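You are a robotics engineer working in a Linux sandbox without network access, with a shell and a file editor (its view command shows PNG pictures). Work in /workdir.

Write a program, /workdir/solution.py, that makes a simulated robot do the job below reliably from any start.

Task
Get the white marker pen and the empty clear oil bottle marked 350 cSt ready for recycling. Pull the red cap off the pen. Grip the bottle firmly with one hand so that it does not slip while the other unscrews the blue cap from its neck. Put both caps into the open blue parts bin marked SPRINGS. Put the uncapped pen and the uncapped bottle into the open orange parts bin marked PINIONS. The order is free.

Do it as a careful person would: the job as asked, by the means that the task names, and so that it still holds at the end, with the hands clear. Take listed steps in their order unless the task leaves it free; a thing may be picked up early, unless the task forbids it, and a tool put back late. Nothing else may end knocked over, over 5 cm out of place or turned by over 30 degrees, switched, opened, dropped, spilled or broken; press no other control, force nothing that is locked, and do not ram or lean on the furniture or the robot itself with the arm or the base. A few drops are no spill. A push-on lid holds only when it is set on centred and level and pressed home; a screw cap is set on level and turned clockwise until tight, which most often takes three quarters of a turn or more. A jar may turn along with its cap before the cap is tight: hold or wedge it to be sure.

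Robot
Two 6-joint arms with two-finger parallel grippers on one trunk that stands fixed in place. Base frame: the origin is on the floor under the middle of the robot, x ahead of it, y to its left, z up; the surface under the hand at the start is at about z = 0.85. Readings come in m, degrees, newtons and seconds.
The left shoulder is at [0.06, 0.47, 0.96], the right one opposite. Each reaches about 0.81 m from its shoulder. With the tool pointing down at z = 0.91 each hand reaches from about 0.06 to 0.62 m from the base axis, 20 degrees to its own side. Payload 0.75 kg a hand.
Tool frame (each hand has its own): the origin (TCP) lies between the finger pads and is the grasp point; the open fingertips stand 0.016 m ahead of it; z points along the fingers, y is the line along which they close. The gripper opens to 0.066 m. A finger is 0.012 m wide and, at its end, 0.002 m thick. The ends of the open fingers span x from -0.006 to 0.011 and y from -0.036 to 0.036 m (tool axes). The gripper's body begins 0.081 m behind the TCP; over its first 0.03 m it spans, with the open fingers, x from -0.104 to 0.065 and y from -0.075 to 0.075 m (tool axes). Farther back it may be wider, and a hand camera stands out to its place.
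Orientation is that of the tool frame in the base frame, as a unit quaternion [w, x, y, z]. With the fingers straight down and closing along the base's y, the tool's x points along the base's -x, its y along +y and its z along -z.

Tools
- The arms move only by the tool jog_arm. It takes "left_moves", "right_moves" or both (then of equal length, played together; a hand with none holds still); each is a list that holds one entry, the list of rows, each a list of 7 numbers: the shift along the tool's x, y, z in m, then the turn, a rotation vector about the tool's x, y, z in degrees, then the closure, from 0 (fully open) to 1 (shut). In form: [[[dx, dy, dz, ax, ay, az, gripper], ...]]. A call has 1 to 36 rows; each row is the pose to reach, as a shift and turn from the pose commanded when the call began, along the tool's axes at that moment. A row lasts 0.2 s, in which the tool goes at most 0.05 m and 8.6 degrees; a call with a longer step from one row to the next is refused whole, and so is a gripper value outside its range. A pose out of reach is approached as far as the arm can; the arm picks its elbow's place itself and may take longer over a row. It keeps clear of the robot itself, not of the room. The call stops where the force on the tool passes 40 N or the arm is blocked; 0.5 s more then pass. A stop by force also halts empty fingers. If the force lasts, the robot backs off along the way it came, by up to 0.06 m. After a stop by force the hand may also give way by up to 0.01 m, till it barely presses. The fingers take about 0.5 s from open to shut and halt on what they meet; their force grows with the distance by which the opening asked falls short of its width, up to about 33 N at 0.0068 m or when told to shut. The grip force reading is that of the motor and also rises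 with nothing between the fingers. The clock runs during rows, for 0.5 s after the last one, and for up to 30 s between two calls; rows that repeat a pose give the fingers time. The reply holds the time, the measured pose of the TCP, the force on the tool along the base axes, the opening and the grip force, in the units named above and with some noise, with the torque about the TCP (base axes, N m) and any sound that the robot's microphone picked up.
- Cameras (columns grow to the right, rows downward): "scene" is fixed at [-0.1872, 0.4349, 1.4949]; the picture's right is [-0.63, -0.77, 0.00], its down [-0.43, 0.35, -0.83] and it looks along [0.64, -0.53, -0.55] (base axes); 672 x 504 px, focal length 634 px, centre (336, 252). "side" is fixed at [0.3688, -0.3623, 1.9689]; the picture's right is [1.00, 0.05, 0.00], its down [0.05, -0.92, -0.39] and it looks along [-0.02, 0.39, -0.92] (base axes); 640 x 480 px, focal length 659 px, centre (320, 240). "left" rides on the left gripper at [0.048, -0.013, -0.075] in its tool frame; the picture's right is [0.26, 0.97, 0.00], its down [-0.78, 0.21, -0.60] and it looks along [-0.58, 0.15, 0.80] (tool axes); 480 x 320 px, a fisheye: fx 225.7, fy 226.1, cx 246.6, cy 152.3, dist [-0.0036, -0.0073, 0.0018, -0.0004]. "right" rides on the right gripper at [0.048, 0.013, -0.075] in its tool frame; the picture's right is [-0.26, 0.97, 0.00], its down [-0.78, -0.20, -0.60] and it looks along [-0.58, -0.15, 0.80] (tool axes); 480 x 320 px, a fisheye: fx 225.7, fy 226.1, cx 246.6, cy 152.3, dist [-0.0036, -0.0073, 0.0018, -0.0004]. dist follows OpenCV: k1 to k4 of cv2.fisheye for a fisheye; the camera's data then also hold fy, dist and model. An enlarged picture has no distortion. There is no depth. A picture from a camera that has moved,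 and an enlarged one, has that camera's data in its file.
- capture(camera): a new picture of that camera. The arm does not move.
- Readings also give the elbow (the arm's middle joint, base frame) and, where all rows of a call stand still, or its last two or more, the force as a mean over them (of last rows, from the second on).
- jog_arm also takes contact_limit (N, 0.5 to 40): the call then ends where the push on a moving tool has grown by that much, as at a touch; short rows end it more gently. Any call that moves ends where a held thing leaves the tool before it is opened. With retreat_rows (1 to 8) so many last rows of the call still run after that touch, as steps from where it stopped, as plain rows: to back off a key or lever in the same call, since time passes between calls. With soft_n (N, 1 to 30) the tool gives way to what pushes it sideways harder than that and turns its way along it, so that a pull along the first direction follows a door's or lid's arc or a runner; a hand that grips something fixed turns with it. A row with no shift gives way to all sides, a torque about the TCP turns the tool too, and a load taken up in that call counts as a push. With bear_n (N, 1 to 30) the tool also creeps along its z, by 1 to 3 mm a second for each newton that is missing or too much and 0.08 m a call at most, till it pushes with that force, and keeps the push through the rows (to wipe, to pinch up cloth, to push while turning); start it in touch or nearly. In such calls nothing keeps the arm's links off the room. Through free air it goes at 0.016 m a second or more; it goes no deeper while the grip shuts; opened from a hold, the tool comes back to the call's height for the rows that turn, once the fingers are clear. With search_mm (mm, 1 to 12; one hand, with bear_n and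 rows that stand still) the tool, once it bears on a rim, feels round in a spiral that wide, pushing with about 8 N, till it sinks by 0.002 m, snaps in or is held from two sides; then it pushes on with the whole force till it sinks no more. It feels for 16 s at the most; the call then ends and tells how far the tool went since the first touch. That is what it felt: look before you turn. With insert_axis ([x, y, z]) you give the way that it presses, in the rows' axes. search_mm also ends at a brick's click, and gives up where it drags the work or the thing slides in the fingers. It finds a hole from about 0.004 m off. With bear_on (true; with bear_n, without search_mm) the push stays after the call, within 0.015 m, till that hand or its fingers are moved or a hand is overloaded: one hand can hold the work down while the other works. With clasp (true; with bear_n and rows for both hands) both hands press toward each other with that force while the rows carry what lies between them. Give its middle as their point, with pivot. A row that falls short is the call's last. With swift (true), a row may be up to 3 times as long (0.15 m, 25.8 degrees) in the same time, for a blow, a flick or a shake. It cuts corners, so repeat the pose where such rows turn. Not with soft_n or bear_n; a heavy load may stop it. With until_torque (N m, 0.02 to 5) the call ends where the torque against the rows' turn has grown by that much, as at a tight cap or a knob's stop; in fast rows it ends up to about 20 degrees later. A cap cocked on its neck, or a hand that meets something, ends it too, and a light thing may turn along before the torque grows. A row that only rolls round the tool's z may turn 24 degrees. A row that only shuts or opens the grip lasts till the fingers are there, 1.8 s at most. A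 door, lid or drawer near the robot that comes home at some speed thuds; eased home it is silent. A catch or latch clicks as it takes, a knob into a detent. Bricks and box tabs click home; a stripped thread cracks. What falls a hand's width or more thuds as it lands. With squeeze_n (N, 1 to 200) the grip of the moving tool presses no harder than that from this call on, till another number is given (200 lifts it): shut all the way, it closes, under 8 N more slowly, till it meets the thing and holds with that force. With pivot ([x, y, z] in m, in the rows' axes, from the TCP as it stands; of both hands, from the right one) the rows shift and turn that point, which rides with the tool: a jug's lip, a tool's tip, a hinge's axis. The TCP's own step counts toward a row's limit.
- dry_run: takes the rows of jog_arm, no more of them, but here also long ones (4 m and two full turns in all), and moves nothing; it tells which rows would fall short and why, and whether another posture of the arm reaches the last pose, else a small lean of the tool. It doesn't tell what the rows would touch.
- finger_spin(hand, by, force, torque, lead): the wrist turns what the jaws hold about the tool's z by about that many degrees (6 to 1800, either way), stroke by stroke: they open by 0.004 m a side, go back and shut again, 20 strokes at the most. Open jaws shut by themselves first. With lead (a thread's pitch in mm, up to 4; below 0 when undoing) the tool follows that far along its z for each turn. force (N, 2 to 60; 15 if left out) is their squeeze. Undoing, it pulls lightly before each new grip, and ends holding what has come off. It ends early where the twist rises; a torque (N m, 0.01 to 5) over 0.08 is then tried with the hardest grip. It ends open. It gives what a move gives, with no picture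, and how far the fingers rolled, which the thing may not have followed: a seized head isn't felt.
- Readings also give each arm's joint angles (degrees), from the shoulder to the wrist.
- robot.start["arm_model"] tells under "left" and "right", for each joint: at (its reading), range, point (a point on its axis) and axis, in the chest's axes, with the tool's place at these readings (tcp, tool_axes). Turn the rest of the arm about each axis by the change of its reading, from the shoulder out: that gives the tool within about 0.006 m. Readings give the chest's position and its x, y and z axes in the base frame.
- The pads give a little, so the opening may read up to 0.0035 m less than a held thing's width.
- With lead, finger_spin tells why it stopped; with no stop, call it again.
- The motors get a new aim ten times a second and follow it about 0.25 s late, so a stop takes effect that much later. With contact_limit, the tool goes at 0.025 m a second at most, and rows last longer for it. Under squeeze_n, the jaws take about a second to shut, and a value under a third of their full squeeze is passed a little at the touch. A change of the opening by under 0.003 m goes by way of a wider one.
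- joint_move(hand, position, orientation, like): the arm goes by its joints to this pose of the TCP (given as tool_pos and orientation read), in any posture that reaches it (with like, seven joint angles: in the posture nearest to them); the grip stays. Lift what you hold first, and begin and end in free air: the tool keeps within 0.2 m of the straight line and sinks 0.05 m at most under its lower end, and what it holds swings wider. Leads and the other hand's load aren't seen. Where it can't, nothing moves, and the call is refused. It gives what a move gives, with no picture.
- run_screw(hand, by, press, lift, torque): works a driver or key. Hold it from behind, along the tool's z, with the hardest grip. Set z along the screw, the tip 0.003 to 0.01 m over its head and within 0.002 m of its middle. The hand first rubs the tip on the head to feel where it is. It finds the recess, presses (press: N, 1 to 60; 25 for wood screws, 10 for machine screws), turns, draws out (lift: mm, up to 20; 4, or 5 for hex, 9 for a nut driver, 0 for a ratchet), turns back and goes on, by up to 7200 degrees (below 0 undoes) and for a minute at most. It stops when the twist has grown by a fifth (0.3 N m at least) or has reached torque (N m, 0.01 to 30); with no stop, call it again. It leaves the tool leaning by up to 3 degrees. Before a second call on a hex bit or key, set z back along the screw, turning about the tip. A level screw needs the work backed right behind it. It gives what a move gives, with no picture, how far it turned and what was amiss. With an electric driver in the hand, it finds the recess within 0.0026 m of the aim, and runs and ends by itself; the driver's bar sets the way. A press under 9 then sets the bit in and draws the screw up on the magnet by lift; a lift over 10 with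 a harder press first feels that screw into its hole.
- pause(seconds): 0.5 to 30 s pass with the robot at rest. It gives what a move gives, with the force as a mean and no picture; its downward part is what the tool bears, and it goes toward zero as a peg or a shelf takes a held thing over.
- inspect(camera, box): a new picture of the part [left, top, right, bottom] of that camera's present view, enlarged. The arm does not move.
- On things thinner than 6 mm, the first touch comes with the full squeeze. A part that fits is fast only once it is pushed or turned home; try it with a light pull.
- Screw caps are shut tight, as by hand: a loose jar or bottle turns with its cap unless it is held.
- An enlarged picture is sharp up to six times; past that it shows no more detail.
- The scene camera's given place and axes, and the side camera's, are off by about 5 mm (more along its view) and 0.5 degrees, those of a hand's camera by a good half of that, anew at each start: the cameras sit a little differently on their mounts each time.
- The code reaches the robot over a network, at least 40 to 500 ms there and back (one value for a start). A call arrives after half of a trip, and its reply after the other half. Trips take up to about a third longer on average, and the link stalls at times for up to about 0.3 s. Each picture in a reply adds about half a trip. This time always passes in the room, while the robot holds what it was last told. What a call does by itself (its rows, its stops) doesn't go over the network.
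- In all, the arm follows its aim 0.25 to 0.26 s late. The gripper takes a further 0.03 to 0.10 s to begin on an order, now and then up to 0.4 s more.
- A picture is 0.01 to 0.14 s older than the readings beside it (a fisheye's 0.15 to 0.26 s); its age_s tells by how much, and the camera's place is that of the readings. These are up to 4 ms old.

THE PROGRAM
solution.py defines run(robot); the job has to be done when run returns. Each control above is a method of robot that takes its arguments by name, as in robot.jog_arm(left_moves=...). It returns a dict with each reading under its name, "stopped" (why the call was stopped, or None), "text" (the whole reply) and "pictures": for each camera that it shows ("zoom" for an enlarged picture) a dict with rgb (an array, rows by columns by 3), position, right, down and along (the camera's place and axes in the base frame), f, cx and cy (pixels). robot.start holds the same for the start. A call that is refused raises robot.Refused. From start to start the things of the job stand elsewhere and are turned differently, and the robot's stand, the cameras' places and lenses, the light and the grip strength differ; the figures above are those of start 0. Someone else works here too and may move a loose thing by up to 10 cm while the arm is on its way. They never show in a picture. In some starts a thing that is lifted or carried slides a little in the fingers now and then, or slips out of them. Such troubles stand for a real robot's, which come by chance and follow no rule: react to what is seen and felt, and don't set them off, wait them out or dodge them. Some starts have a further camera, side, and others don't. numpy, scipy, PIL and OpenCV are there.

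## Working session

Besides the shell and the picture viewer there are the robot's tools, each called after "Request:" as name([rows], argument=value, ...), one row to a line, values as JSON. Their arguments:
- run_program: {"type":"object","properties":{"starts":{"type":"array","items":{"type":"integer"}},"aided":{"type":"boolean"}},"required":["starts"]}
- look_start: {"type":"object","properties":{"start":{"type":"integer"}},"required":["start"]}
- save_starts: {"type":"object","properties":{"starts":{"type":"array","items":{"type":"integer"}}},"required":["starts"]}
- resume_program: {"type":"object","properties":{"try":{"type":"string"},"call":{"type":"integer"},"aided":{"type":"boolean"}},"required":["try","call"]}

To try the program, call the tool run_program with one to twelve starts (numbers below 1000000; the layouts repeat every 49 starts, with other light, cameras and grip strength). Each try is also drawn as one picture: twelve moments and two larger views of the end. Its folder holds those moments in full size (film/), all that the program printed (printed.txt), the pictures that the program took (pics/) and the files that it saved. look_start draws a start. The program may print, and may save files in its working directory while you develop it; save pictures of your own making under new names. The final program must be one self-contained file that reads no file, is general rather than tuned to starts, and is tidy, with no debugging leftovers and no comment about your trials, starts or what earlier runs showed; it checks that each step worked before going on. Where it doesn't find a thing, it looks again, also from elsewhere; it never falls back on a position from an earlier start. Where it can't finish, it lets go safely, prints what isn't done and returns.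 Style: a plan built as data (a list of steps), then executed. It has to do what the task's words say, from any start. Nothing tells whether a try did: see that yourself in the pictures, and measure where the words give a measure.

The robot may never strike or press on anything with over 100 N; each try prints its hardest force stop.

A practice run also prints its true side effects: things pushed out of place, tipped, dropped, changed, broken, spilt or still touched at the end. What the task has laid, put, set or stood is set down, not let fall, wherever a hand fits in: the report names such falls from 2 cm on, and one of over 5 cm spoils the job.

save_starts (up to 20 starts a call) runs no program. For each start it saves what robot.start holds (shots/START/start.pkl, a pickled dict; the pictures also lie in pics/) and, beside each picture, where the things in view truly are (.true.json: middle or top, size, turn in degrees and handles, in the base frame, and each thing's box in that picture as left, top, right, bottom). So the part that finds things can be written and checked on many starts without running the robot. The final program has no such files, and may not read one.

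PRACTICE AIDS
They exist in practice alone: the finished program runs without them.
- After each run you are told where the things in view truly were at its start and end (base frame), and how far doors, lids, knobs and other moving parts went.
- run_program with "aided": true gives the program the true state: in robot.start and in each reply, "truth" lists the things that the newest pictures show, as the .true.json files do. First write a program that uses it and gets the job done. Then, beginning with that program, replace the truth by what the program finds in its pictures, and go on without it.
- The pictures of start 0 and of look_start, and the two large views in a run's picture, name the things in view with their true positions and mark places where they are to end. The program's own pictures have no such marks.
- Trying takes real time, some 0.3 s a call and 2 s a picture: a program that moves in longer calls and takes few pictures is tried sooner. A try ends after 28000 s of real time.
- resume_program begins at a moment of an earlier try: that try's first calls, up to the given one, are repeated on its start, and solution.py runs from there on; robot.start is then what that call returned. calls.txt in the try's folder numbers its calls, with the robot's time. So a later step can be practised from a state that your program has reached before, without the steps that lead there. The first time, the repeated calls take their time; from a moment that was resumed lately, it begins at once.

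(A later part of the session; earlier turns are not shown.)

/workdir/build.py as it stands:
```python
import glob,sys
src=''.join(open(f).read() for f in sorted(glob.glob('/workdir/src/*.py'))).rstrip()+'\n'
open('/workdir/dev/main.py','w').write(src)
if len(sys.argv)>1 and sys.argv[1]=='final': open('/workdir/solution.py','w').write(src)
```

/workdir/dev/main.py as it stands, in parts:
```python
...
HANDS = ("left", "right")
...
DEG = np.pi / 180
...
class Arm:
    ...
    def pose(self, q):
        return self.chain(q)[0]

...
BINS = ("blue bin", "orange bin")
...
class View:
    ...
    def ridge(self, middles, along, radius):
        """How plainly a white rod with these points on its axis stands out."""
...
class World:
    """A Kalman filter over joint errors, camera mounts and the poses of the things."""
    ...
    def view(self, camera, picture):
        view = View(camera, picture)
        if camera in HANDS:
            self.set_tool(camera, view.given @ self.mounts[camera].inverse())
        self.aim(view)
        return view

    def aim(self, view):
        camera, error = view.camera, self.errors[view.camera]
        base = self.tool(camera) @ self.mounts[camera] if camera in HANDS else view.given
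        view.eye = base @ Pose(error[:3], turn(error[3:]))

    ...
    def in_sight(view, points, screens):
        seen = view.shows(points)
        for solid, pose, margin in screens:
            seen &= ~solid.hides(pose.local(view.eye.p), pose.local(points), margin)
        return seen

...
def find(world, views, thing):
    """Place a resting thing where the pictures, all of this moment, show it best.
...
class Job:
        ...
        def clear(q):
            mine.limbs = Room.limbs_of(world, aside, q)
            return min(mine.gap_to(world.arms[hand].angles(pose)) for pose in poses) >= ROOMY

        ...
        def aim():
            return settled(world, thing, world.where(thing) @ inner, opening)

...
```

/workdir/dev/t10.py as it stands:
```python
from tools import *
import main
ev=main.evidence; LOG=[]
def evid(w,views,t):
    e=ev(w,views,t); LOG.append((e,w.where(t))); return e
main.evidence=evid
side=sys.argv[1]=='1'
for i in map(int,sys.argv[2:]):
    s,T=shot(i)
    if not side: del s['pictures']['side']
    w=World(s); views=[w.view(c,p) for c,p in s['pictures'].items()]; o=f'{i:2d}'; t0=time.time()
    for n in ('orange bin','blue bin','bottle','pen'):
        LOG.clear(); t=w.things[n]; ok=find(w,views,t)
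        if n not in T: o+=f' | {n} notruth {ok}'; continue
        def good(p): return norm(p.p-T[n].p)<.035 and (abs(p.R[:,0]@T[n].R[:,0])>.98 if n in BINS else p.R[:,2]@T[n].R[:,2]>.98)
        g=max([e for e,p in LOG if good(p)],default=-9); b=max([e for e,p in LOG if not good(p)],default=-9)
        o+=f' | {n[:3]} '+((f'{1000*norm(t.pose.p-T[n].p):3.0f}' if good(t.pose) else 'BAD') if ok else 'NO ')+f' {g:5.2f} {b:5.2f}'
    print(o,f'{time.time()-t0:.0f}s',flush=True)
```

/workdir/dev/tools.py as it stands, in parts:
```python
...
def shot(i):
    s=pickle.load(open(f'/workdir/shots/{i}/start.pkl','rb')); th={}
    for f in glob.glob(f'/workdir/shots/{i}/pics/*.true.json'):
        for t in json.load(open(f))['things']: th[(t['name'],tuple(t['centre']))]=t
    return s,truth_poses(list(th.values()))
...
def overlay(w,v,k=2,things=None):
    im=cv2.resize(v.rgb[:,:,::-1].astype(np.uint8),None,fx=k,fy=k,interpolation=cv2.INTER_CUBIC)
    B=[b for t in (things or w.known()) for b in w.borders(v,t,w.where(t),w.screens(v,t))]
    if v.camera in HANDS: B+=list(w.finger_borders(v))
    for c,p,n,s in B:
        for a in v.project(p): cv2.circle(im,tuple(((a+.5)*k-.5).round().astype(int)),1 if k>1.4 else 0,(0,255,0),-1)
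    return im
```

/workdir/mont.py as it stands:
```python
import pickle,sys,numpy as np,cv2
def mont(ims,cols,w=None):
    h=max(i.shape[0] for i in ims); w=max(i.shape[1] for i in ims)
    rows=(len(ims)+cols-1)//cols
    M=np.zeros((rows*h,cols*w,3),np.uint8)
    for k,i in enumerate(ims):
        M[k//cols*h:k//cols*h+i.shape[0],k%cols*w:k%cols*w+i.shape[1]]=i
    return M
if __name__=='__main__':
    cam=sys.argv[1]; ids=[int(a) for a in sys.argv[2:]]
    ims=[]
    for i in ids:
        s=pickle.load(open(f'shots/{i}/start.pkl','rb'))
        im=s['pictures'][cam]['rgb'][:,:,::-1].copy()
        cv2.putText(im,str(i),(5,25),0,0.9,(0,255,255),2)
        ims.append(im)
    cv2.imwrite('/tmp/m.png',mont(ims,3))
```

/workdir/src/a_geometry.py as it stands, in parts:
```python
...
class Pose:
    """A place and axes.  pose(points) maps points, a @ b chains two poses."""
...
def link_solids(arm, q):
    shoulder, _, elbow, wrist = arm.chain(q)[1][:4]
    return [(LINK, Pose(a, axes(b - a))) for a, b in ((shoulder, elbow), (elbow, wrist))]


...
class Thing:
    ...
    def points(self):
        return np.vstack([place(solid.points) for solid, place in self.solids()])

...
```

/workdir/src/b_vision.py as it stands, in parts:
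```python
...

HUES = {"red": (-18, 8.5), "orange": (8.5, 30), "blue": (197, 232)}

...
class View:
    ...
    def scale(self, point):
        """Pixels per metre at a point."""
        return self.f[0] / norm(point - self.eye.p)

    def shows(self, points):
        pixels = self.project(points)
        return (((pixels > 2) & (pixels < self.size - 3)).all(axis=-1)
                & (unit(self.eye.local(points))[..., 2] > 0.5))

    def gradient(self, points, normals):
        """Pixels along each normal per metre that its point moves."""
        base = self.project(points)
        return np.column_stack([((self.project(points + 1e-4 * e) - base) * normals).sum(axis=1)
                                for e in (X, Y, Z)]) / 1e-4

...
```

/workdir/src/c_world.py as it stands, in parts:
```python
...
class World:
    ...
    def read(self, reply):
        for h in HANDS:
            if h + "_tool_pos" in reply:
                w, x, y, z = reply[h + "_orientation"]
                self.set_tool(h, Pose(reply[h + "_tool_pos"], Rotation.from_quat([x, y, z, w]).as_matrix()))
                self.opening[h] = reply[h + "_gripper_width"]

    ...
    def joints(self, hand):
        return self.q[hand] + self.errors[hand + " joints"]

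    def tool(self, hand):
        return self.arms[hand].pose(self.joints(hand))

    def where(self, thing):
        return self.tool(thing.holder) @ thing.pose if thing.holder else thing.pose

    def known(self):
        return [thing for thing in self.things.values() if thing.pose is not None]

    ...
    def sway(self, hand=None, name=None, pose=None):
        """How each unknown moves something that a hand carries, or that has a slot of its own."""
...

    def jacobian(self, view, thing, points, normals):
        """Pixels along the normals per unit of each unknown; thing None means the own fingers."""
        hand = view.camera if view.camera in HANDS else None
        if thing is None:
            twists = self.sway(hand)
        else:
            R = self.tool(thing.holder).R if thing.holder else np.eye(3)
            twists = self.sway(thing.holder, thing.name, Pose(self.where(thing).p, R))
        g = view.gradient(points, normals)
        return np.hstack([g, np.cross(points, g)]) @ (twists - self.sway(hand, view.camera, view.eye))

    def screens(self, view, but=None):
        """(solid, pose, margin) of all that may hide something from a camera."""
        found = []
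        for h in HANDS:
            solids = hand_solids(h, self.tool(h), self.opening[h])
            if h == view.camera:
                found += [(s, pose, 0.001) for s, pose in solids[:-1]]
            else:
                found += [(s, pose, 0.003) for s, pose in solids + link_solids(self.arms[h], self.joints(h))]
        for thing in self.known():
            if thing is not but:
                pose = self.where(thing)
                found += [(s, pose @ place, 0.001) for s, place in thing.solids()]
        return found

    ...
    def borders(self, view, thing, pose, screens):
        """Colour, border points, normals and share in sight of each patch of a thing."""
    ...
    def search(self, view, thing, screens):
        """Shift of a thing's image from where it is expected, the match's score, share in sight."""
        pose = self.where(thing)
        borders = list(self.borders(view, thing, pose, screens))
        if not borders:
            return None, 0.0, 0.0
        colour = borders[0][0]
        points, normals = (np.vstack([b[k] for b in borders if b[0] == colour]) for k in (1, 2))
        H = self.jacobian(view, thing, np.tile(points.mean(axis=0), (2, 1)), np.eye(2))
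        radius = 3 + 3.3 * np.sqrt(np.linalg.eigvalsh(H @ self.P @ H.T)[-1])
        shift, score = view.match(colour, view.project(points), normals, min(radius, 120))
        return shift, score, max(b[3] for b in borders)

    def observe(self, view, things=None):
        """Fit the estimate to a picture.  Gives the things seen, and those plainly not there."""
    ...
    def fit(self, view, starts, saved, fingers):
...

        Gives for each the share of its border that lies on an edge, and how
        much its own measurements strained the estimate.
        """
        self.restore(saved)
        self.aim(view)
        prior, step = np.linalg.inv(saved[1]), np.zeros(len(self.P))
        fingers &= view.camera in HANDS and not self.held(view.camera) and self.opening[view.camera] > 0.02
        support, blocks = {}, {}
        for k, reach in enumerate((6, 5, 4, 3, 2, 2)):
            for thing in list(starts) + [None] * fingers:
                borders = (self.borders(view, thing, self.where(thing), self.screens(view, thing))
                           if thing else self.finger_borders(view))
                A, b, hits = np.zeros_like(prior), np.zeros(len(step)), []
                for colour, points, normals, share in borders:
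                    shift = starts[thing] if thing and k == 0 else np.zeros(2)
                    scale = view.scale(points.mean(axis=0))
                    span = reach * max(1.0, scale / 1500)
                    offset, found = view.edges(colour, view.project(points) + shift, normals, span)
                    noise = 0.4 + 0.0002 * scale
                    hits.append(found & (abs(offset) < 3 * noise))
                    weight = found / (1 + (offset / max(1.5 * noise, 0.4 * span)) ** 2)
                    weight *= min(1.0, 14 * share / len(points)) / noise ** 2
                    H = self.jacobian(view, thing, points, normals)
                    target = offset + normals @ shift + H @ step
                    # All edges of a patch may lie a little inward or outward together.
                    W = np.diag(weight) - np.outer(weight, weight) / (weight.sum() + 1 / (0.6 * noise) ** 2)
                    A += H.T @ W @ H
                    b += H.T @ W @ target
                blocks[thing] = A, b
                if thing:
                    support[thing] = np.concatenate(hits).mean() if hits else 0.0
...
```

View /tmp/m.png

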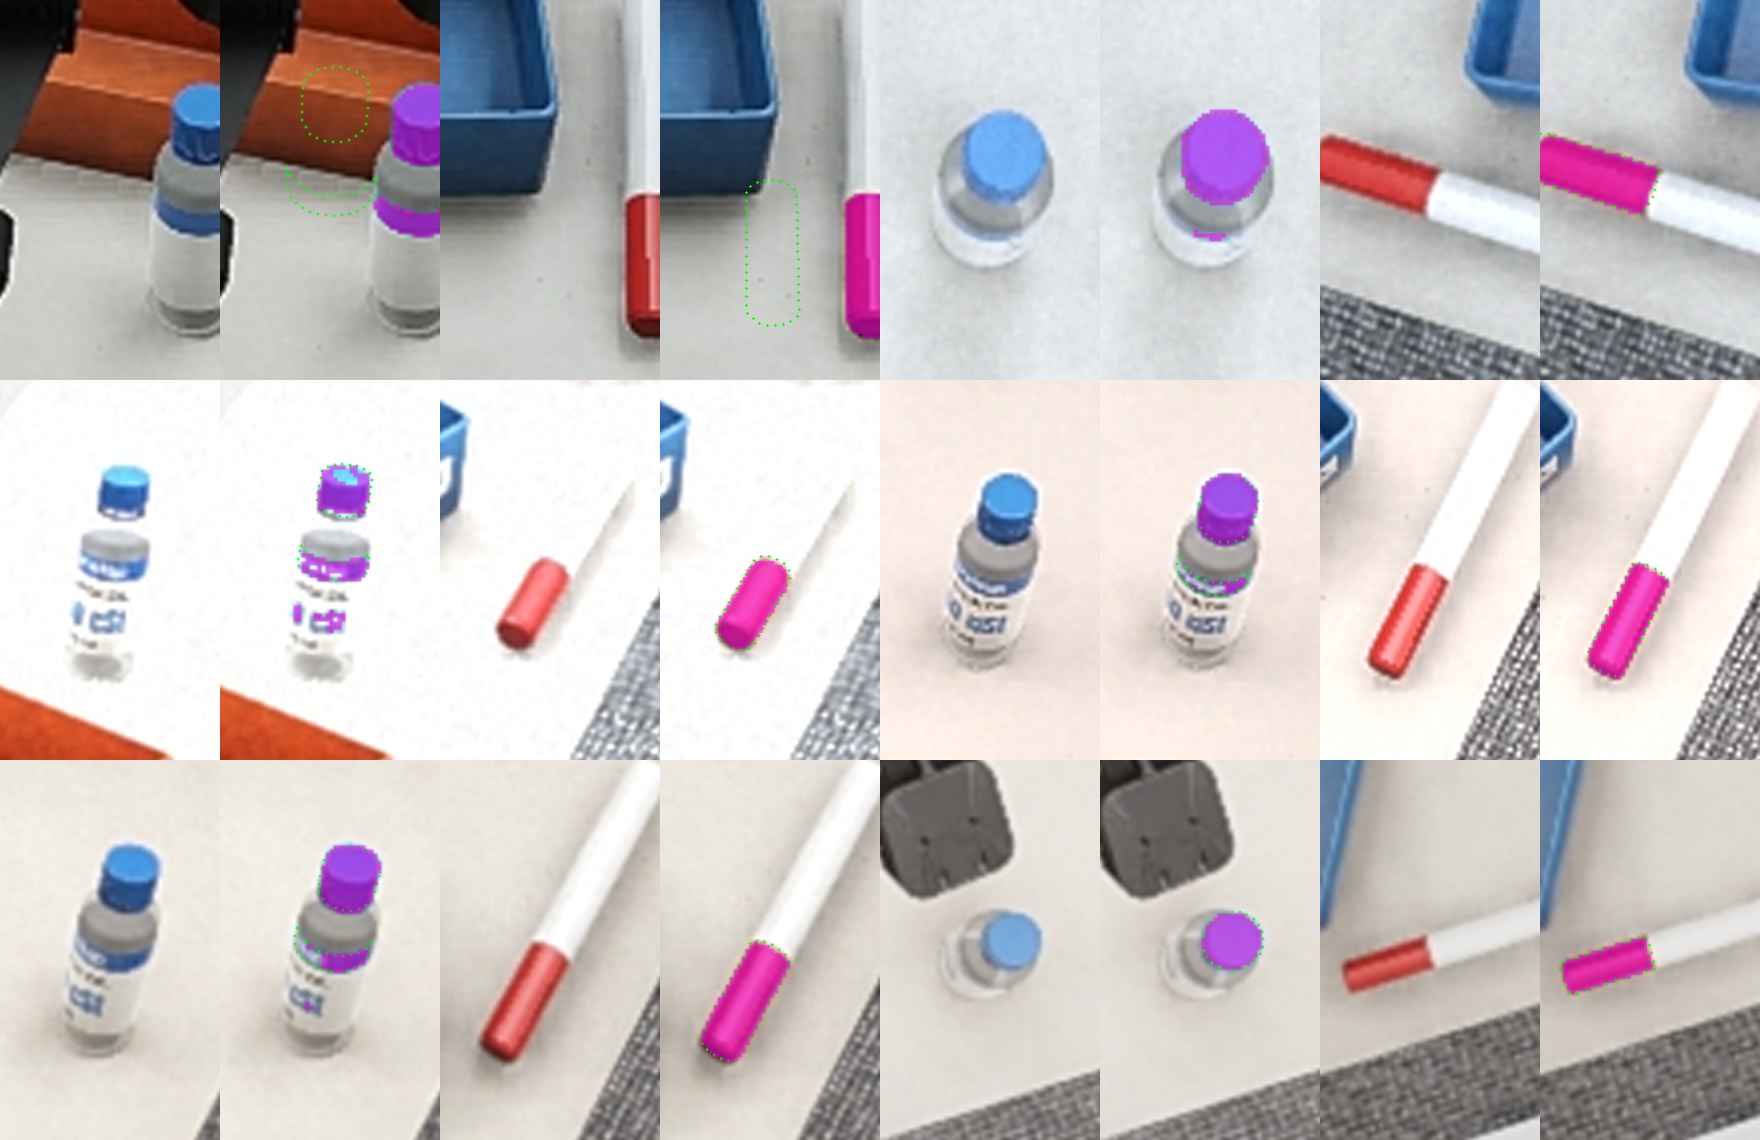

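```bash
cd /workdir/dev; cat > t12.py <<'EOF'
from tools import *
import main
s,T=shot(8); w=World(s); views=[w.view(c,p) for c,p in s['pictures'].items()]
fit=World.fit
def f(w,v,starts,saved,fingers):
    r=fit(w,v,starts,saved,fingers); 
    if starts: print('  ',v.camera,{t.name:(starts[t].round(),round(r[0][t],2),round(r[1][t],1)) for t in starts})
    return r
World.fit=f
ims=[]
for n in ('orange bin','blue bin'):
    print(n,find(w,views,w.things[n]),(w.things[n].pose.p-T[n].p)*1000)
    for c in ('scene','side'): print(c,w.errors[c][:3]*1000,w.errors[c][3:]/DEG)
for v in views: w.aim(v); ims.append(overlay(w,v,1))
cv2.imwrite('/tmp/m.png',mont(ims,2))
EOF
python3 t12.py
```

```text
   left {'orange bin': (array([0., 0.]), np.float64(1.0), np.float64(1.7))}
   scene {'orange bin': (array([-21.,   0.]), np.float64(0.75), np.float64(9.8))}
   right {'orange bin': (array([-5., 10.]), np.float64(0.92), np.float64(1.6))}
   side {'orange bin': (array([0., 3.]), np.float64(0.98), np.float64(0.7))}
   right {'orange bin': (array([-5.,  5.]), np.float64(0.7), np.float64(1.9))}
   scene {'orange bin': (array([-23.,   4.]), np.float64(0.64), np.float64(10.9))}
   left {'orange bin': (array([ 14., -29.]), np.float64(0.38), np.float64(5.4))}
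   right {'orange bin': (array([-10.,   0.]), np.float64(0.72), np.float64(0.5))}
   scene {'orange bin': (array([-6.,  8.]), np.float64(0.47), np.float64(2.9))}
   left {'orange bin': (array([ 14., -43.]), np.float64(0.37), np.float64(12.1))}
   left {'orange bin': (array([-10.,   5.]), np.float64(0.39), np.float64(4.6))}
   scene {'orange bin': (array([2., 0.]), np.float64(0.85), np.float64(0.2))}
   right {'orange bin': (array([ 0., 31.]), np.float64(0.69), np.float64(4.3))}
   left {'orange bin': (array([15., -5.]), np.float64(0.38), np.float64(1.6))}
   side {'orange bin': (array([-31.,  -8.]), np.float64(0.38), np.float64(13.3))}
   side {'orange bin': (array([0., 0.]), np.float64(0.51), np.float64(0.4))}
   scene {'orange bin': (array([-12., -21.]), np.float64(0.64), np.float64(12.5))}
   right {'orange bin': (array([15., 15.]), np.float64(0.74), np.float64(2.0))}
   left {'orange bin': (array([30., 20.]), np.float64(0.46), np.float64(9.5))}
   scene {'orange bin': (array([0., 0.]), np.float64(0.76), np.float64(0.2))}
   right {'orange bin': (array([ 0., 31.]), np.float64(0.84), np.float64(4.4))}
   left {'orange bin': (array([-5., 30.]), np.float64(0.96), np.float64(7.8))}
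   side {'orange bin': (array([ 3., 21.]), np.float64(0.98), np.float64(6.7))}
   scene {'orange bin': (array([-2.,  5.]), np.float64(0.88), np.float64(1.9))}
   right {'orange bin': (array([-5., 31.]), np.float64(0.71), np.float64(4.6))}
   left {'orange bin': (array([10., -5.]), np.float64(0.39), np.float64(1.8))}
   side {'orange bin': (array([-28.,  14.]), np.float64(0.17), np.float64(10.6))}
   left {'orange bin': (array([-5.,  0.]), np.float64(0.46), np.float64(1.9))}
   scene {'orange bin': (array([  7., -11.]), np.float64(0.58), np.float64(4.1))}
   right {'orange bin': (array([10., 31.]), np.float64(0.75), np.float64(10.0))}
   side {'orange bin': (array([-17.,   3.]), np.float64(0.23), np.float64(2.5))}
   left {'orange bin': (array([0., 0.]), np.float64(0.17), np.float64(0.5))}
   scene {'orange bin': (array([-5., -9.]), np.float64(0.38), np.float64(1.7))}
   right {'orange bin': (array([0., 0.]), np.float64(0.9), np.float64(14.3))}
   side {'orange bin': (array([17.,  3.]), np.float64(0.97), np.float64(6.1))}
   side {'orange bin': (array([3., 3.]), np.float64(0.49), np.float64(1.8))}
   scene {'orange bin': (array([  5., -18.]), np.float64(0.55), np.float64(9.5))}
   right {'orange bin': (array([20.,  5.]), np.float64(0.8), np.float64(2.8))}
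   left {'orange bin': (array([ 50., -20.]), np.float64(0.38), np.float64(11.9))}
   left {'orange bin': (array([0., 0.]), np.float64(0.12), np.float64(0.1))}
   scene {'orange bin': (array([ 3., -8.]), np.float64(0.38), np.float64(1.2))}
   right {'orange bin': (array([ 5., 10.]), np.float64(0.3), np.float64(2.3))}
   side {'orange bin': (array([ 0., -3.]), np.float64(0.13), np.float64(0.2))}
orange bin True [-24.3  -0.3  -0.1]
scene [ 3.3  0.1 -1. ] [-0.   0.6 -0. ]
side [ 0.2 -5.8  5.3] [ 0.9 -0.  -0.2]
   side {'blue bin': (array([0., 0.]), np.float64(1.0), np.float64(1.3))}
   scene {'blue bin': (array([9., 3.]), np.float64(0.43), np.float64(4.6))}
   right {'blue bin': (array([0., 2.]), np.float64(1.0), np.float64(1.8))}
   left {'blue bin': (array([ 2., -1.]), np.float64(0.97), np.float64(2.7))}
   scene {'blue bin': (array([ 0., -2.]), np.float64(1.0), np.float64(0.4))}
   right {'blue bin': (array([  0., -14.]), np.float64(0.53), np.float64(42.6))}
   left {'blue bin': (array([ 6., -1.]), np.float64(0.69), np.float64(6.3))}
   side {'blue bin': (array([  8., -10.]), np.float64(0.45), np.float64(4.8))}
   right {'blue bin': (array([0., 0.]), np.float64(0.4), np.float64(0.4))}
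   scene {'blue bin': (array([19.,  2.]), np.float64(0.42), np.float64(14.9))}
   left {'blue bin': (array([0., 0.]), np.float64(0.36), np.float64(0.5))}
   side {'blue bin': (array([0., 0.]), np.float64(0.37), np.float64(0.7))}
   left {'blue bin': (array([4., 0.]), np.float64(0.45), np.float64(0.4))}
   scene {'blue bin': (array([23.,  0.]), np.float64(0.37), np.float64(14.0))}
   right {'blue bin': (array([6., 2.]), np.float64(0.4), np.float64(1.4))}
   side {'blue bin': (array([6., 2.]), np.float64(0.49), np.float64(1.0))}
   side {'blue bin': (array([0., 0.]), np.float64(0.38), np.float64(1.5))}
   scene {'blue bin': (array([-12.,   6.]), np.float64(0.38), np.float64(6.8))}
   right {'blue bin': (array([0., 2.]), np.float64(0.38), np.float64(2.6))}
   left {'blue bin': (array([  2., -10.]), np.float64(0.66), np.float64(7.6))}
   scene {'blue bin': (array([14.,  1.]), np.float64(0.3), np.float64(5.2))}
   right {'blue bin': (array([ 9., 15.]), np.float64(0.48), np.float64(2.4))}
   side {'blue bin': (array([-1., 10.]), np.float64(0.45), np.float64(2.2))}
   scene {'blue bin': (array([-2.,  6.]), np.float64(0.41), np.float64(3.1))}
   right {'blue bin': (array([ 4., 10.]), np.float64(0.43), np.float64(4.9))}
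   left {'blue bin': (array([  0., -23.]), np.float64(0.36), np.float64(24.6))}
   side {'blue bin': (array([-2., 10.]), np.float64(0.39), np.float64(3.1))}
   scene {'blue bin': (array([0., 0.]), np.float64(0.17), np.float64(0.3))}
   right {'blue bin': (array([ -4., -16.]), np.float64(0.13), np.float64(8.7))}
   left {'blue bin': (array([4., 0.]), np.float64(0.12), np.float64(0.8))}
   right {'blue bin': (array([-4.,  2.]), np.float64(0.13), np.float64(0.7))}
   scene {'blue bin': (array([20.,  5.]), np.float64(0.17), np.float64(16.6))}
   left {'blue bin': (array([11., -6.]), np.float64(0.14), np.float64(5.8))}
blue bin True [-17.6  -4.6  -0. ]
scene [ 4.2 -0.1 -1.3] [ 0.   0.7 -0. ]
side [-1.2 -5.8 -6.4] [ 0.9 -0.1 -0.3]
```

View /tmp/m.png

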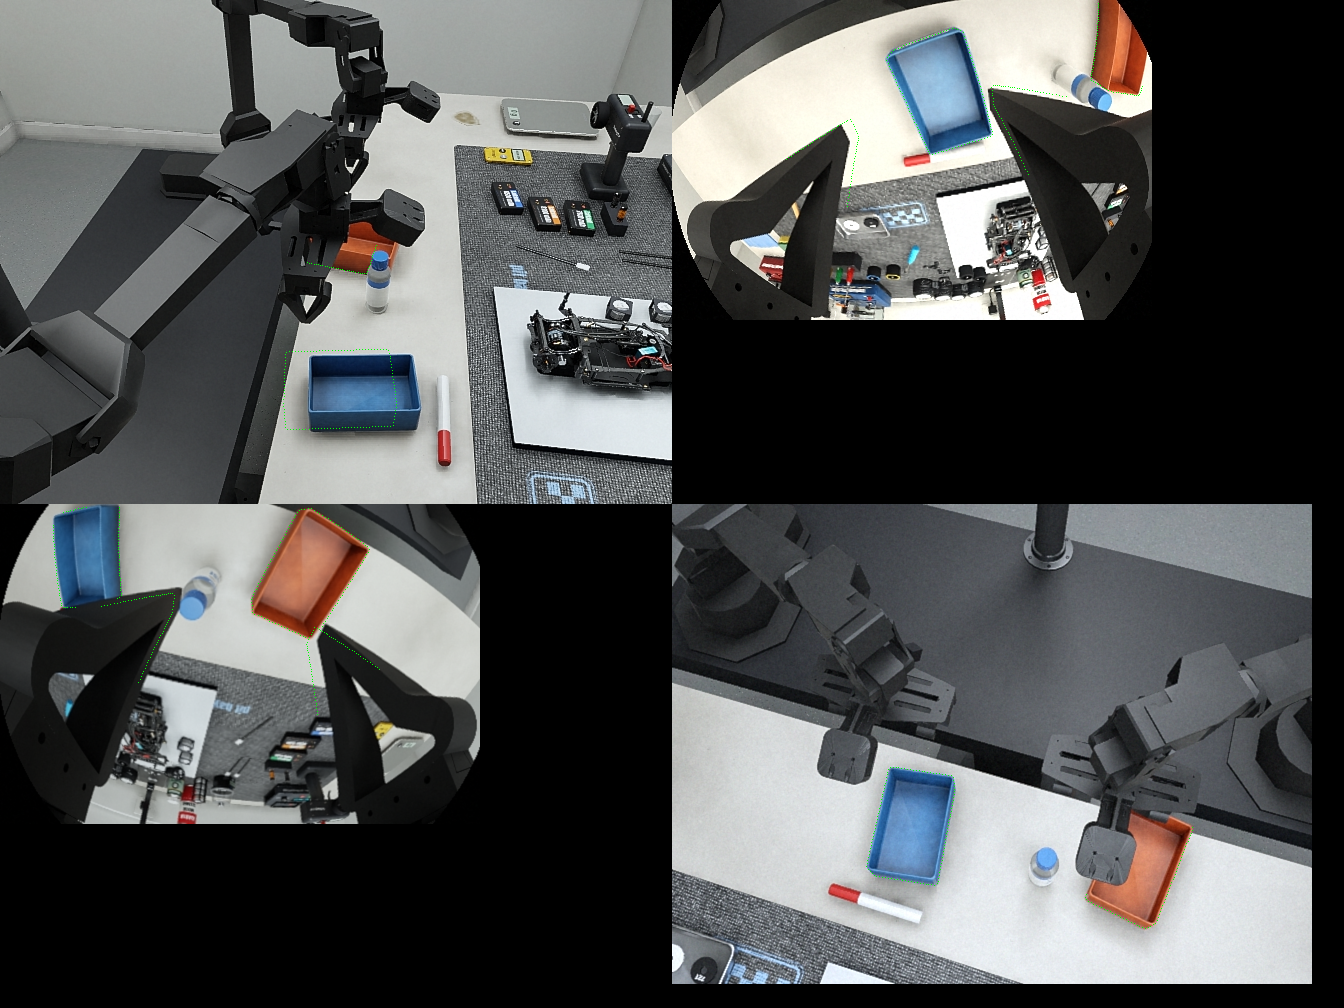

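```bash
cd /workdir && python3 - <<'EOF'
p='src/c_world.py'; s=open(p).read()
s=s.replace('''                found += [(s, pose, 0.003) for s, pose in solids + link_solids(self.arms[h], self.joints(h))]
''','''                tip = self.tool(h).p
                H = self.jacobian(view, h, None, np.array([tip, tip]), np.eye(2))
                doubt = min(0.03, 2 * self.deviation(H) / view.scale(tip)) if view.shows(tip) else 0.02
                found += [(s, pose, 0.002 + doubt) for s, pose in solids]
                found += [(s, pose, 0.015 + doubt) for s, pose in link_solids(self.arms[h], self.joints(h))]
''')
s=s.replace('''    def jacobian(self, view, thing, points, normals):
        """Pixels along the normals per unit of each unknown; thing None means the own fingers."""
        hand = view.camera if view.camera in HANDS else None
        if thing is None:
            twists = self.sway(hand)
        else:
            R = self.tool(thing.holder).R if thing.holder else np.eye(3)
            twists = self.sway(thing.holder, thing.name, Pose(self.where(thing).p, R))
        g = view.gradient(points, normals)
        return np.hstack([g, np.cross(points, g)]) @ (twists - self.sway(hand, view.camera, view.eye))
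''','''    def jacobian(self, view, hand, thing, points, normals):
        """Pixels along the normals per unit of each unknown, for points of a hand or a thing."""
        R = self.tool(hand).R if hand else np.eye(3)
        twists = self.sway(hand, thing.name, Pose(self.where(thing).p, R)) if thing else self.sway(hand)
        twists -= self.sway(view.camera if view.camera in HANDS else None, view.camera, view.eye)
        g = view.gradient(points, normals)
        return np.hstack([g, np.cross(points, g)]) @ twists

    def deviation(self, H):
        return np.sqrt(np.linalg.eigvalsh(H @ self.P @ H.T)[-1])
''')
s=s.replace('''        H = self.jacobian(view, thing, np.tile(points.mean(axis=0), (2, 1)), np.eye(2))
        radius = 3 + 3.3 * np.sqrt(np.linalg.eigvalsh(H @ self.P @ H.T)[-1])
''','''        H = self.jacobian(view, thing.holder, thing, np.tile(points.mean(axis=0), (2, 1)), np.eye(2))
        radius = 3 + 3.3 * self.deviation(H)
''')
s=s.replace("H = self.jacobian(view, thing, points, normals)","H = self.jacobian(view, thing.holder if thing else view.camera, thing, points, normals)")
s=s.replace('''        support, blocks = {}, {}
''','''        support, blocks = {}, {}
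        screens = {thing: self.screens(view, thing) for thing in starts}
''').replace("self.borders(view, thing, self.where(thing), self.screens(view, thing))","self.borders(view, thing, self.where(thing), screens[thing])")
open(p,'w').write(s)
p='src/b_vision.py'; s=open(p).read()
s=s.replace('"blue": (197, 232)','"blue": (188, 232)')
open(p,'w').write(s)
EOF
grep -n "screens" src/c_world.py
```

```text
138:    def screens(self, view, but=None):
158:    def in_sight(view, points, screens):
160:        for solid, pose, margin in screens:
164:    def borders(self, view, thing, pose, screens):
172:            seen = self.in_sight(view, points, screens)
184:    def search(self, view, thing, screens):
187:        borders = list(self.borders(view, thing, pose, screens))
202:            shift, score, share = self.search(view, thing, self.screens(view, thing))
229:        screens = {thing: self.screens(view, thing) for thing in starts}
232:                borders = (self.borders(view, thing, self.where(thing), screens[thing])
```

```bash
cd /workdir && python3 - <<'EOF'
p='src/c_world.py'; s=open(p).read()
s=s.replace('''        screens = {thing: self.screens(view, thing) for thing in starts}
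''','').replace("self.borders(view, thing, self.where(thing), screens[thing])","self.borders(view, thing, self.where(thing), self.screens(view, thing))")
open(p,'w').write(s)
p='dev/t10.py'; s=open(p).read()
s=s.replace("    for n in ('orange","    for v in views: w.observe(v)\n    for n in ('orange")
s=s.replace("    print(o,","    for v in views:\n        w.aim(v)\n        for t in w.known():\n            sc=w.search(v,t,w.screens(v,t))\n            if sc[2]>.5 and sc[1]<.55: o+=f' LOW {v.camera} {t.name} {sc[1]:.2f}'\n    print(o,")
open(p,'w').write(s)
EOF
python3 build.py; cd dev; export OMP_NUM_THREADS=1 OPENBLAS_NUM_THREADS=1; python3 t10.py 1 $(seq 0 48) > /tmp/a.txt 2>&1 & python3 t10.py 0 $(seq 0 48) > /tmp/b.txt 2>&1; wait
cat > summ.py <<'EOF'
import sys,re
for f in sys.argv[1:]:
    for l in open(f):
        m=re.findall(r'\| (\w+) +(\S+) +(\S+) +(\S+)',l)
        if len(m)<4 or 'LOW' in l or any(e in('BAD','NO') or float(g)-float(b)<.1 or float(g)<.22 for n,e,g,b in m): print(l.rstrip())
    print()
EOF
python3 summ.py /tmp/a.txt /tmp/b.txt
```

```text
 1 | ora  10  0.44  0.09 | blu  13  0.45  0.07 | bot  12  0.30 -0.23 | pen  10  0.33  0.15 LOW scene pen 0.53 10s
20 | ora   6  0.42 -9.00 | blu   5  0.43  0.10 | bot   7  0.39  0.16 | pen   4  0.38  0.31 4s
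24 | ora   5  0.45  0.22 | blu  13  0.41  0.03 | bot   6  0.26 -0.25 | pen  14  0.43  0.40 LOW left bottle 0.54 5s
36 | ora   9  0.43  0.07 | blu   3  0.47  0.05 | bot   7  0.19  0.01 | pen   5  0.53  0.33 19s
43 | ora  19  0.39  0.05 | blu  11  0.44 -9.00 | bot  15  0.18 -0.01 | pen  17  0.38  0.29 LOW side bottle 0.28 9s

 0 | ora   5  0.41  0.17 | blu   8  0.40  0.10 | bot   3  0.19 -0.01 | pen  11  0.30  0.11 5s
 1 | ora  14  0.40  0.12 | blu  18  0.41  0.10 | bot  16  0.29 -9.00 | pen  20  0.23  0.07 LOW scene pen 0.54 7s
 4 | ora   6  0.41  0.33 | blu   6  0.45  0.21 | bot   6  0.25  0.12 | pen   2  0.47  0.22 8s
10 | ora  16  0.43  0.23 | blu  10  0.43  0.33 | bot  11  0.22  0.09 | pen  10  0.39  0.22 8s
18 | ora  12  0.38 -9.00 | blu  14  0.34  0.28 | bot   5  0.32 -0.14 | pen  14  0.31  0.16 6s
20 | ora  14  0.38 -9.00 | blu  11  0.38  0.13 | bot  22  0.40  0.16 | pen  13  0.36  0.27 4s
21 | ora  32  0.45  0.06 | blu  20  0.44  0.12 | bot  14  0.24  0.23 | pen  12  0.47  0.24 5s
24 | ora   4  0.42  0.18 | blu   7  0.39  0.05 | bot   7  0.11 -0.21 | pen  12  0.47  0.39 LOW left bottle 0.53 5s
36 | ora   9  0.43  0.07 | blu   4  0.44 -0.16 | bot   7  0.20  0.10 | pen   6  0.45  0.28 5s
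39 | ora  11  0.38  0.09 | blu   5  0.45  0.05 | bot   3  0.33 -9.00 | pen   4  0.44  0.34 3s
43 | ora  12  0.32  0.07 | blu  15  0.40 -9.00 | bot BAD  0.17  0.19 | pen  18  0.27  0.22 4s
```

```bash
cd /workdir/dev; cat > t13.py <<'EOF'
from tools import *
import main
ev=main.evidence; LOG=[]
def evid(w,views,t):
    e=ev(w,views,t); d=[]
    for v in views:
        sc=w.screens(v,t); _,s,sh=w.search(v,t,sc); pose=w.where(t)
        (radius, low), (_, high) = t.pale
        m=pose(np.outer(np.linspace(low, high, 16)[1:-1], Z)); m=m[w.in_sight(v,m,sc)]
        d.append(f'{v.camera} s{s:.2f} sh{sh:.2f} k{v.scale(pose.p):.0f} r{v.ridge(m,pose.R[:,2],radius) if len(m)>3 else -1:.2f}')
    LOG.append((e,w.where(t),d,[overlay(w,v,1,[t]) for v in views])); return e
ims=[]
for a in sys.argv[1:]:
    i,n=a.split(':'); s,T=shot(int(i)); del s['pictures']['side']; w=World(s); views=[w.view(c,p) for c,p in s['pictures'].items()]
    for v in views: w.observe(v)
    main.evidence=ev
    for k in BINS: find(w,views,w.things[k])
    main.evidence=evid; LOG.clear(); find(w,views,w.things[n]); LOG.sort(key=lambda l:-l[0]); print(a,T[n].p*100)
    for e,p,d,im in LOG[:3]: print('  %.2f'%e,p.p*100,p.R[:,2],d)
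    ims+=LOG[0][3]
cv2.imwrite('/tmp/m.png',mont(ims,3))
EOF
python3 t13.py 43:bottle 21:bottle 24:pen 24:bottle
```

```text
43:bottle [42.9 29.9 90.5]
  0.30 [44.1 30.5 90.5] [0. 0. 1.] ['scene s0.85 sh1.00 k450 r0.78', 'right s0.00 sh0.00 k231 r-1.00', 'left s0.90 sh1.00 k578 r0.00']
  0.04 [40.7 43.5 86.8] [-0.2  1.  -0. ] ['scene s0.95 sh1.00 k410 r0.00', 'right s0.00 sh0.00 k204 r-1.00', 'left s0.00 sh0.46 k495 r-1.00']
  -0.04 [38.8 53.1 86.8] [ 0.2 -1.   0. ] ['scene s0.95 sh1.00 k387 r0.03', 'right s0.00 sh0.00 k188 r-1.00', 'left s0.00 sh0.79 k446 r0.15']
21:bottle [47.9 24.6 90.5]
  0.34 [47.5 25.5 90.5] [ 0. -0.  1.] ['scene s0.93 sh1.00 k617 r0.00', 'right s0.00 sh0.00 k466 r-1.00', 'left s0.87 sh1.00 k578 r1.08']
  0.33 [47.9 25.  90.5] [0. 0. 1.] ['scene s0.94 sh1.00 k619 r0.00', 'right s0.00 sh0.00 k467 r-1.00', 'left s0.81 sh1.00 k577 r0.95']
  0.23 [46.6 25.5 90.5] [0. 0. 1.] ['scene s0.93 sh1.00 k618 r0.00', 'right s0.00 sh0.00 k468 r-1.00', 'left s0.87 sh1.00 k580 r0.00']
24:pen [ 46.  -10.9  85.8]
  0.28 [ 45.9 -22.3  85.8] [-0.  1. -0.] ['scene s0.99 sh1.00 k629 r0.11', 'right s0.51 sh1.00 k560 r0.51', 'left s1.00 sh0.38 k406 r0.88']
  0.28 [ 45.3 -11.8  85.8] [ 0. -1. -0.] ['scene s0.99 sh1.00 k603 r0.53', 'right s0.39 sh1.00 k598 r0.39', 'left s0.99 sh0.38 k467 r-1.00']
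  0.26 [ 45.3 -22.1  85.8] [ 0.  1. -0.] ['scene s0.99 sh1.00 k629 r0.12', 'right s0.45 sh1.00 k563 r0.52', 'left s0.98 sh0.38 k407 r0.87']
24:bottle [43.1 27.2 90.5]
  0.13 [42.  27.4 90.5] [ 0. -0.  1.] ['scene s0.74 sh1.00 k496 r0.73', 'right s0.00 sh0.00 k471 r0.77', 'left s0.57 sh1.00 k670 r0.00']
  -0.21 [40.9 31.9 86.8] [-0.2  1.  -0. ] ['scene s0.58 sh1.00 k470 r0.00', 'right s0.00 sh0.00 k427 r-1.00', 'left s0.00 sh1.00 k601 r0.23']
```

View /tmp/m.png

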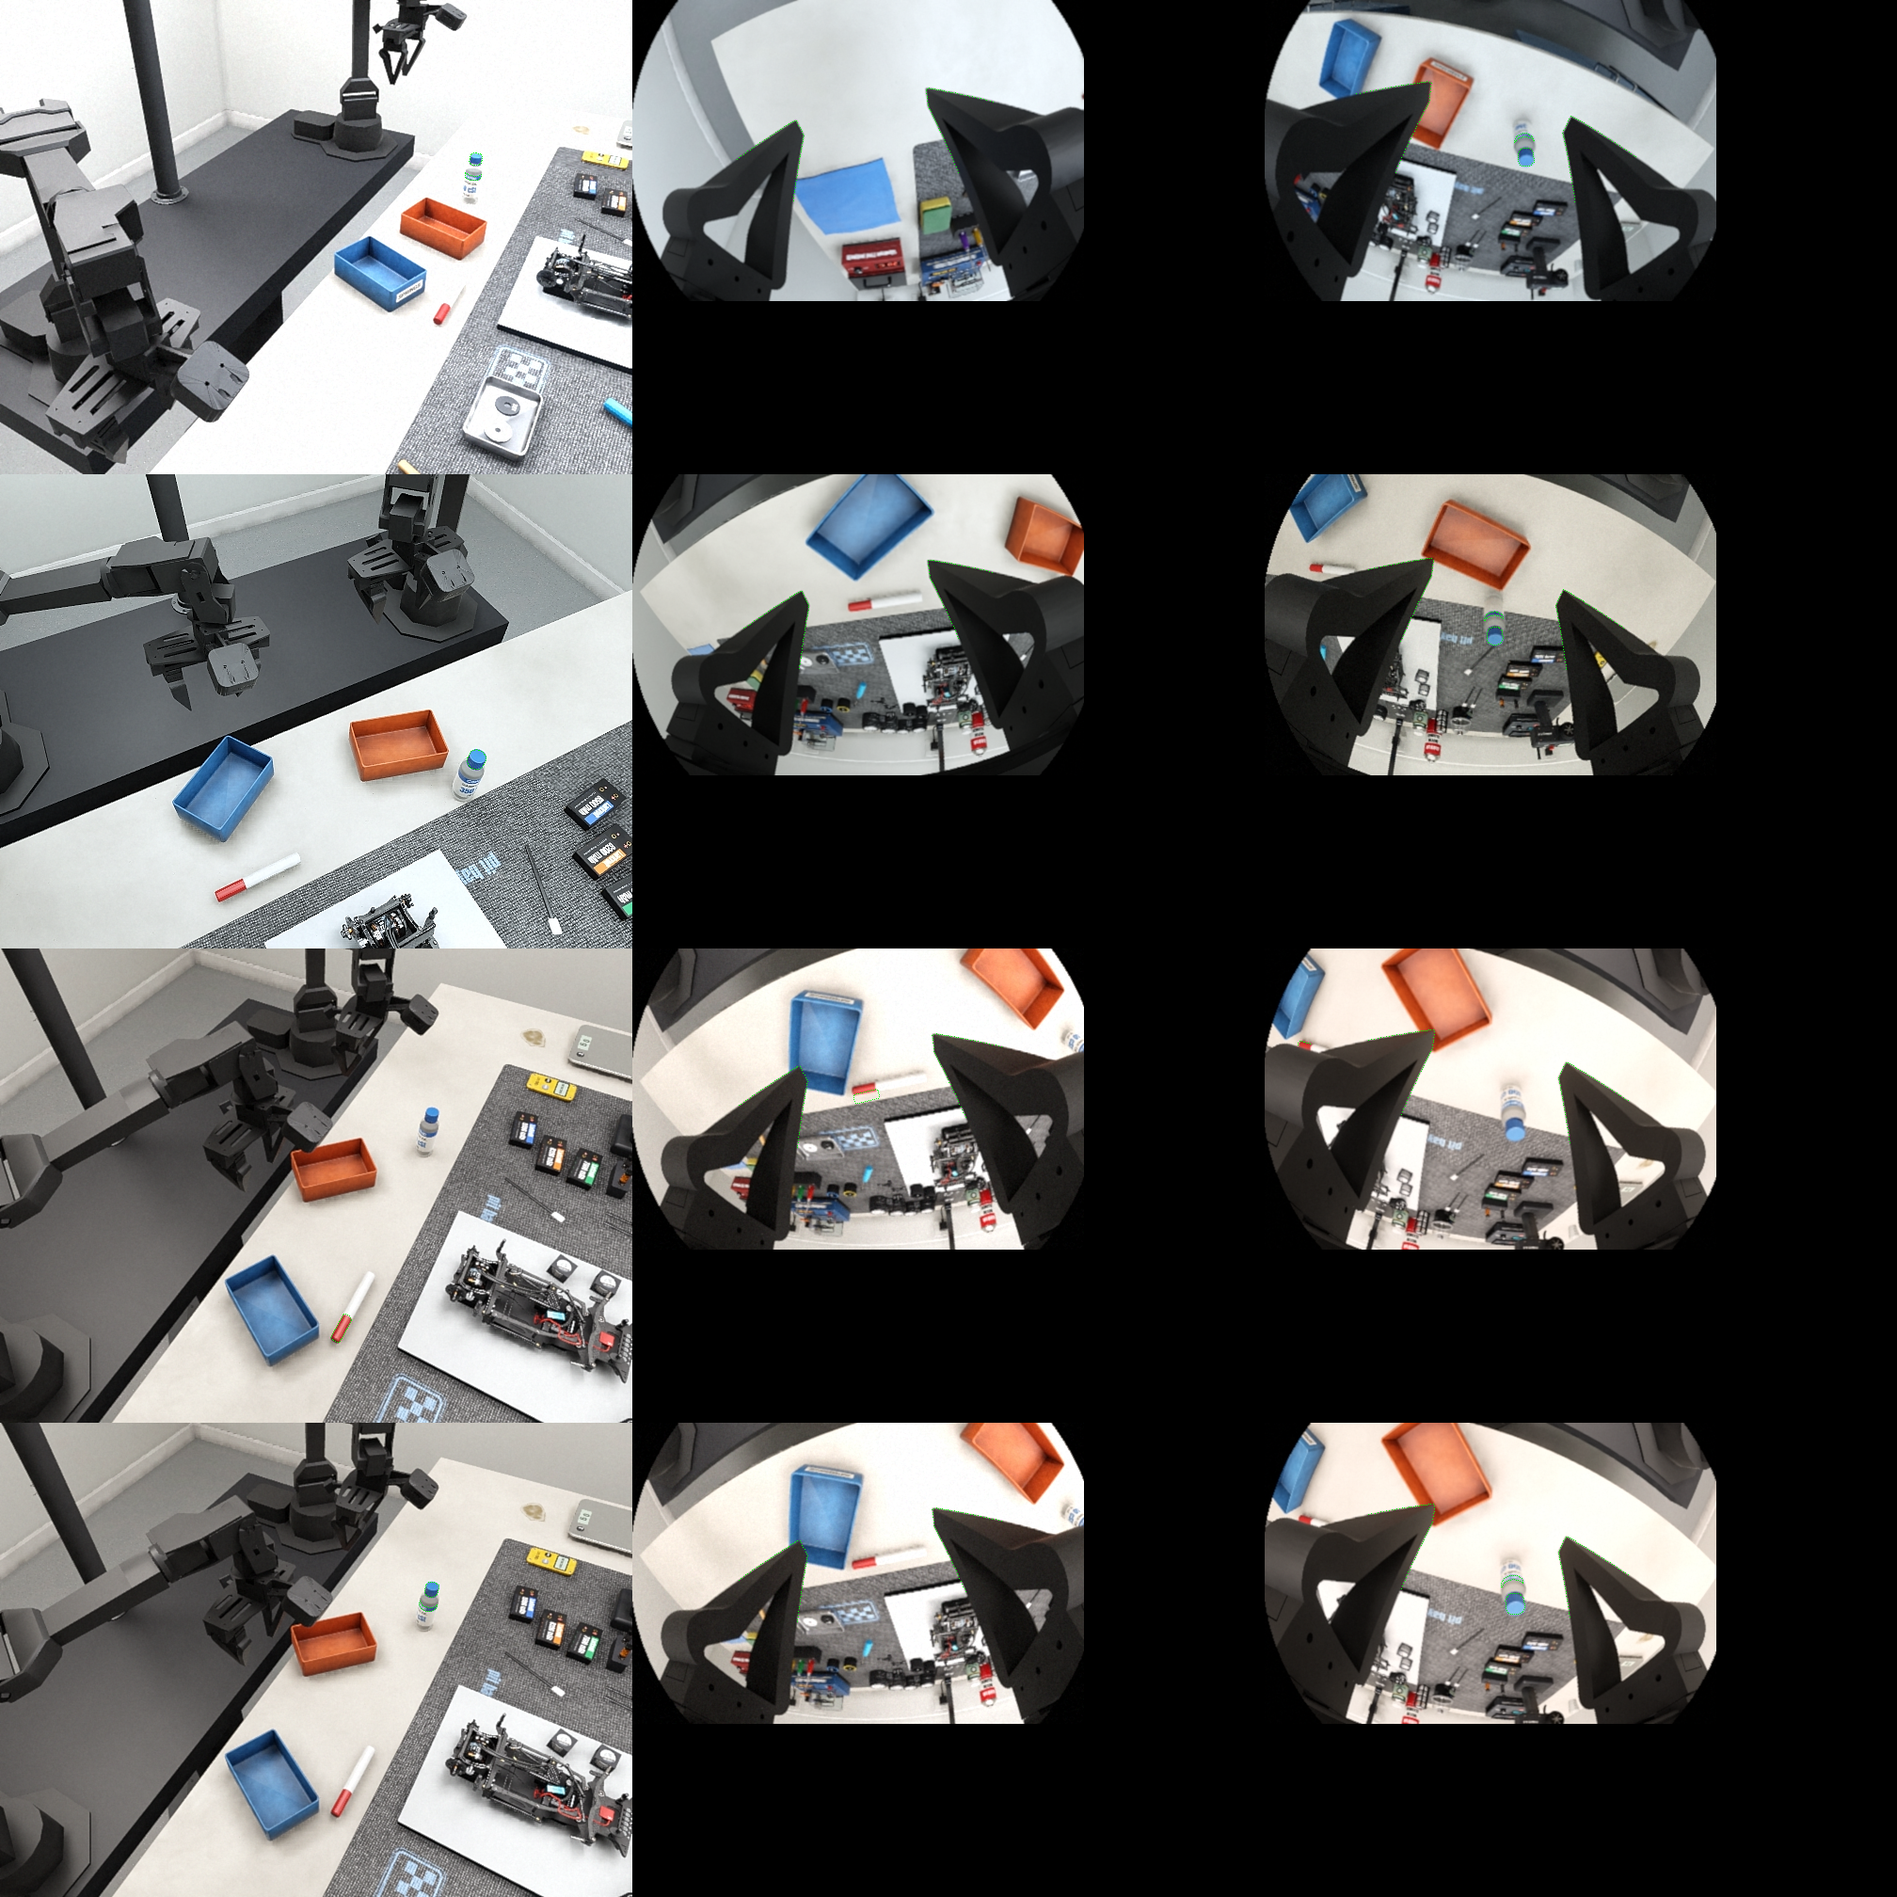

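```bash
cd /workdir/dev; cat > t12.py <<'EOF'
from tools import *
import main
s,T=shot(int(sys.argv[1])); del s['pictures']['side']; w=World(s); views=[w.view(c,p) for c,p in s['pictures'].items()]
for v in views: w.observe(v)
ims=[]
def rep():
    for v in views:
        w.aim(v); print('   ',v.camera,[(t.name,sc[0],round(float(sc[1]),2),round(float(sc[2]),2)) for t in w.known() for sc in [w.search(v,t,w.screens(v,t))]])
    for h in HANDS: print('   ',h,w.errors[h+' joints']/DEG,np.sqrt(np.diag(w.P)[w.slots[h+' joints']])/DEG)
for n in ('blue bin','orange bin'):
    print(n,find(w,views,w.things[n]),(w.things[n].pose.p-T[n].p)*1000); rep()
for v in views: w.aim(v); ims.append(overlay(w,v,2)[:640,:960])
cv2.imwrite('/tmp/m.png',mont(ims[1:],2))
EOF
python3 t12.py 24
```

```text
blue bin True [-12.   -6.   -0.2]
    scene [('blue bin', array([0., 0.]), 1.0, 1.0)]
    right [('blue bin', array([ 0., -1.]), 0.84, 0.85)]
    left [('blue bin', array([ 0., -1.]), 0.98, 0.41)]
    left [-0.5 -0.3 -0.1  3.7  2.2  4. ] [0.9 0.5 0.5 0.9 0.9 1.3]
    right [-0.  -0.4 -0.2 -0.7  2.5  1.7] [0.9 0.4 0.4 1.  0.7 1. ]
orange bin True [-13.9  -0.9  -0. ]
    scene [('blue bin', array([0., 0.]), 1.0, 1.0), ('orange bin', array([0., 0.]), 1.0, 0.72)]
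    right [('blue bin', array([0., 0.]), 0.83, 0.86), ('orange bin', array([0., 0.]), 1.0, 0.51)]
    left [('blue bin', array([0., 0.]), 0.97, 0.4), ('orange bin', array([0., 0.]), 1.0, 0.69)]
    left [-0.8 -0.9 -0.4  4.1  3.4  4.7] [0.9 0.4 0.4 0.8 0.6 1. ]
    right [-0.3 -0.   0.  -1.2  2.3  2.3] [0.8 0.3 0.4 0.8 0.6 0.9]
```

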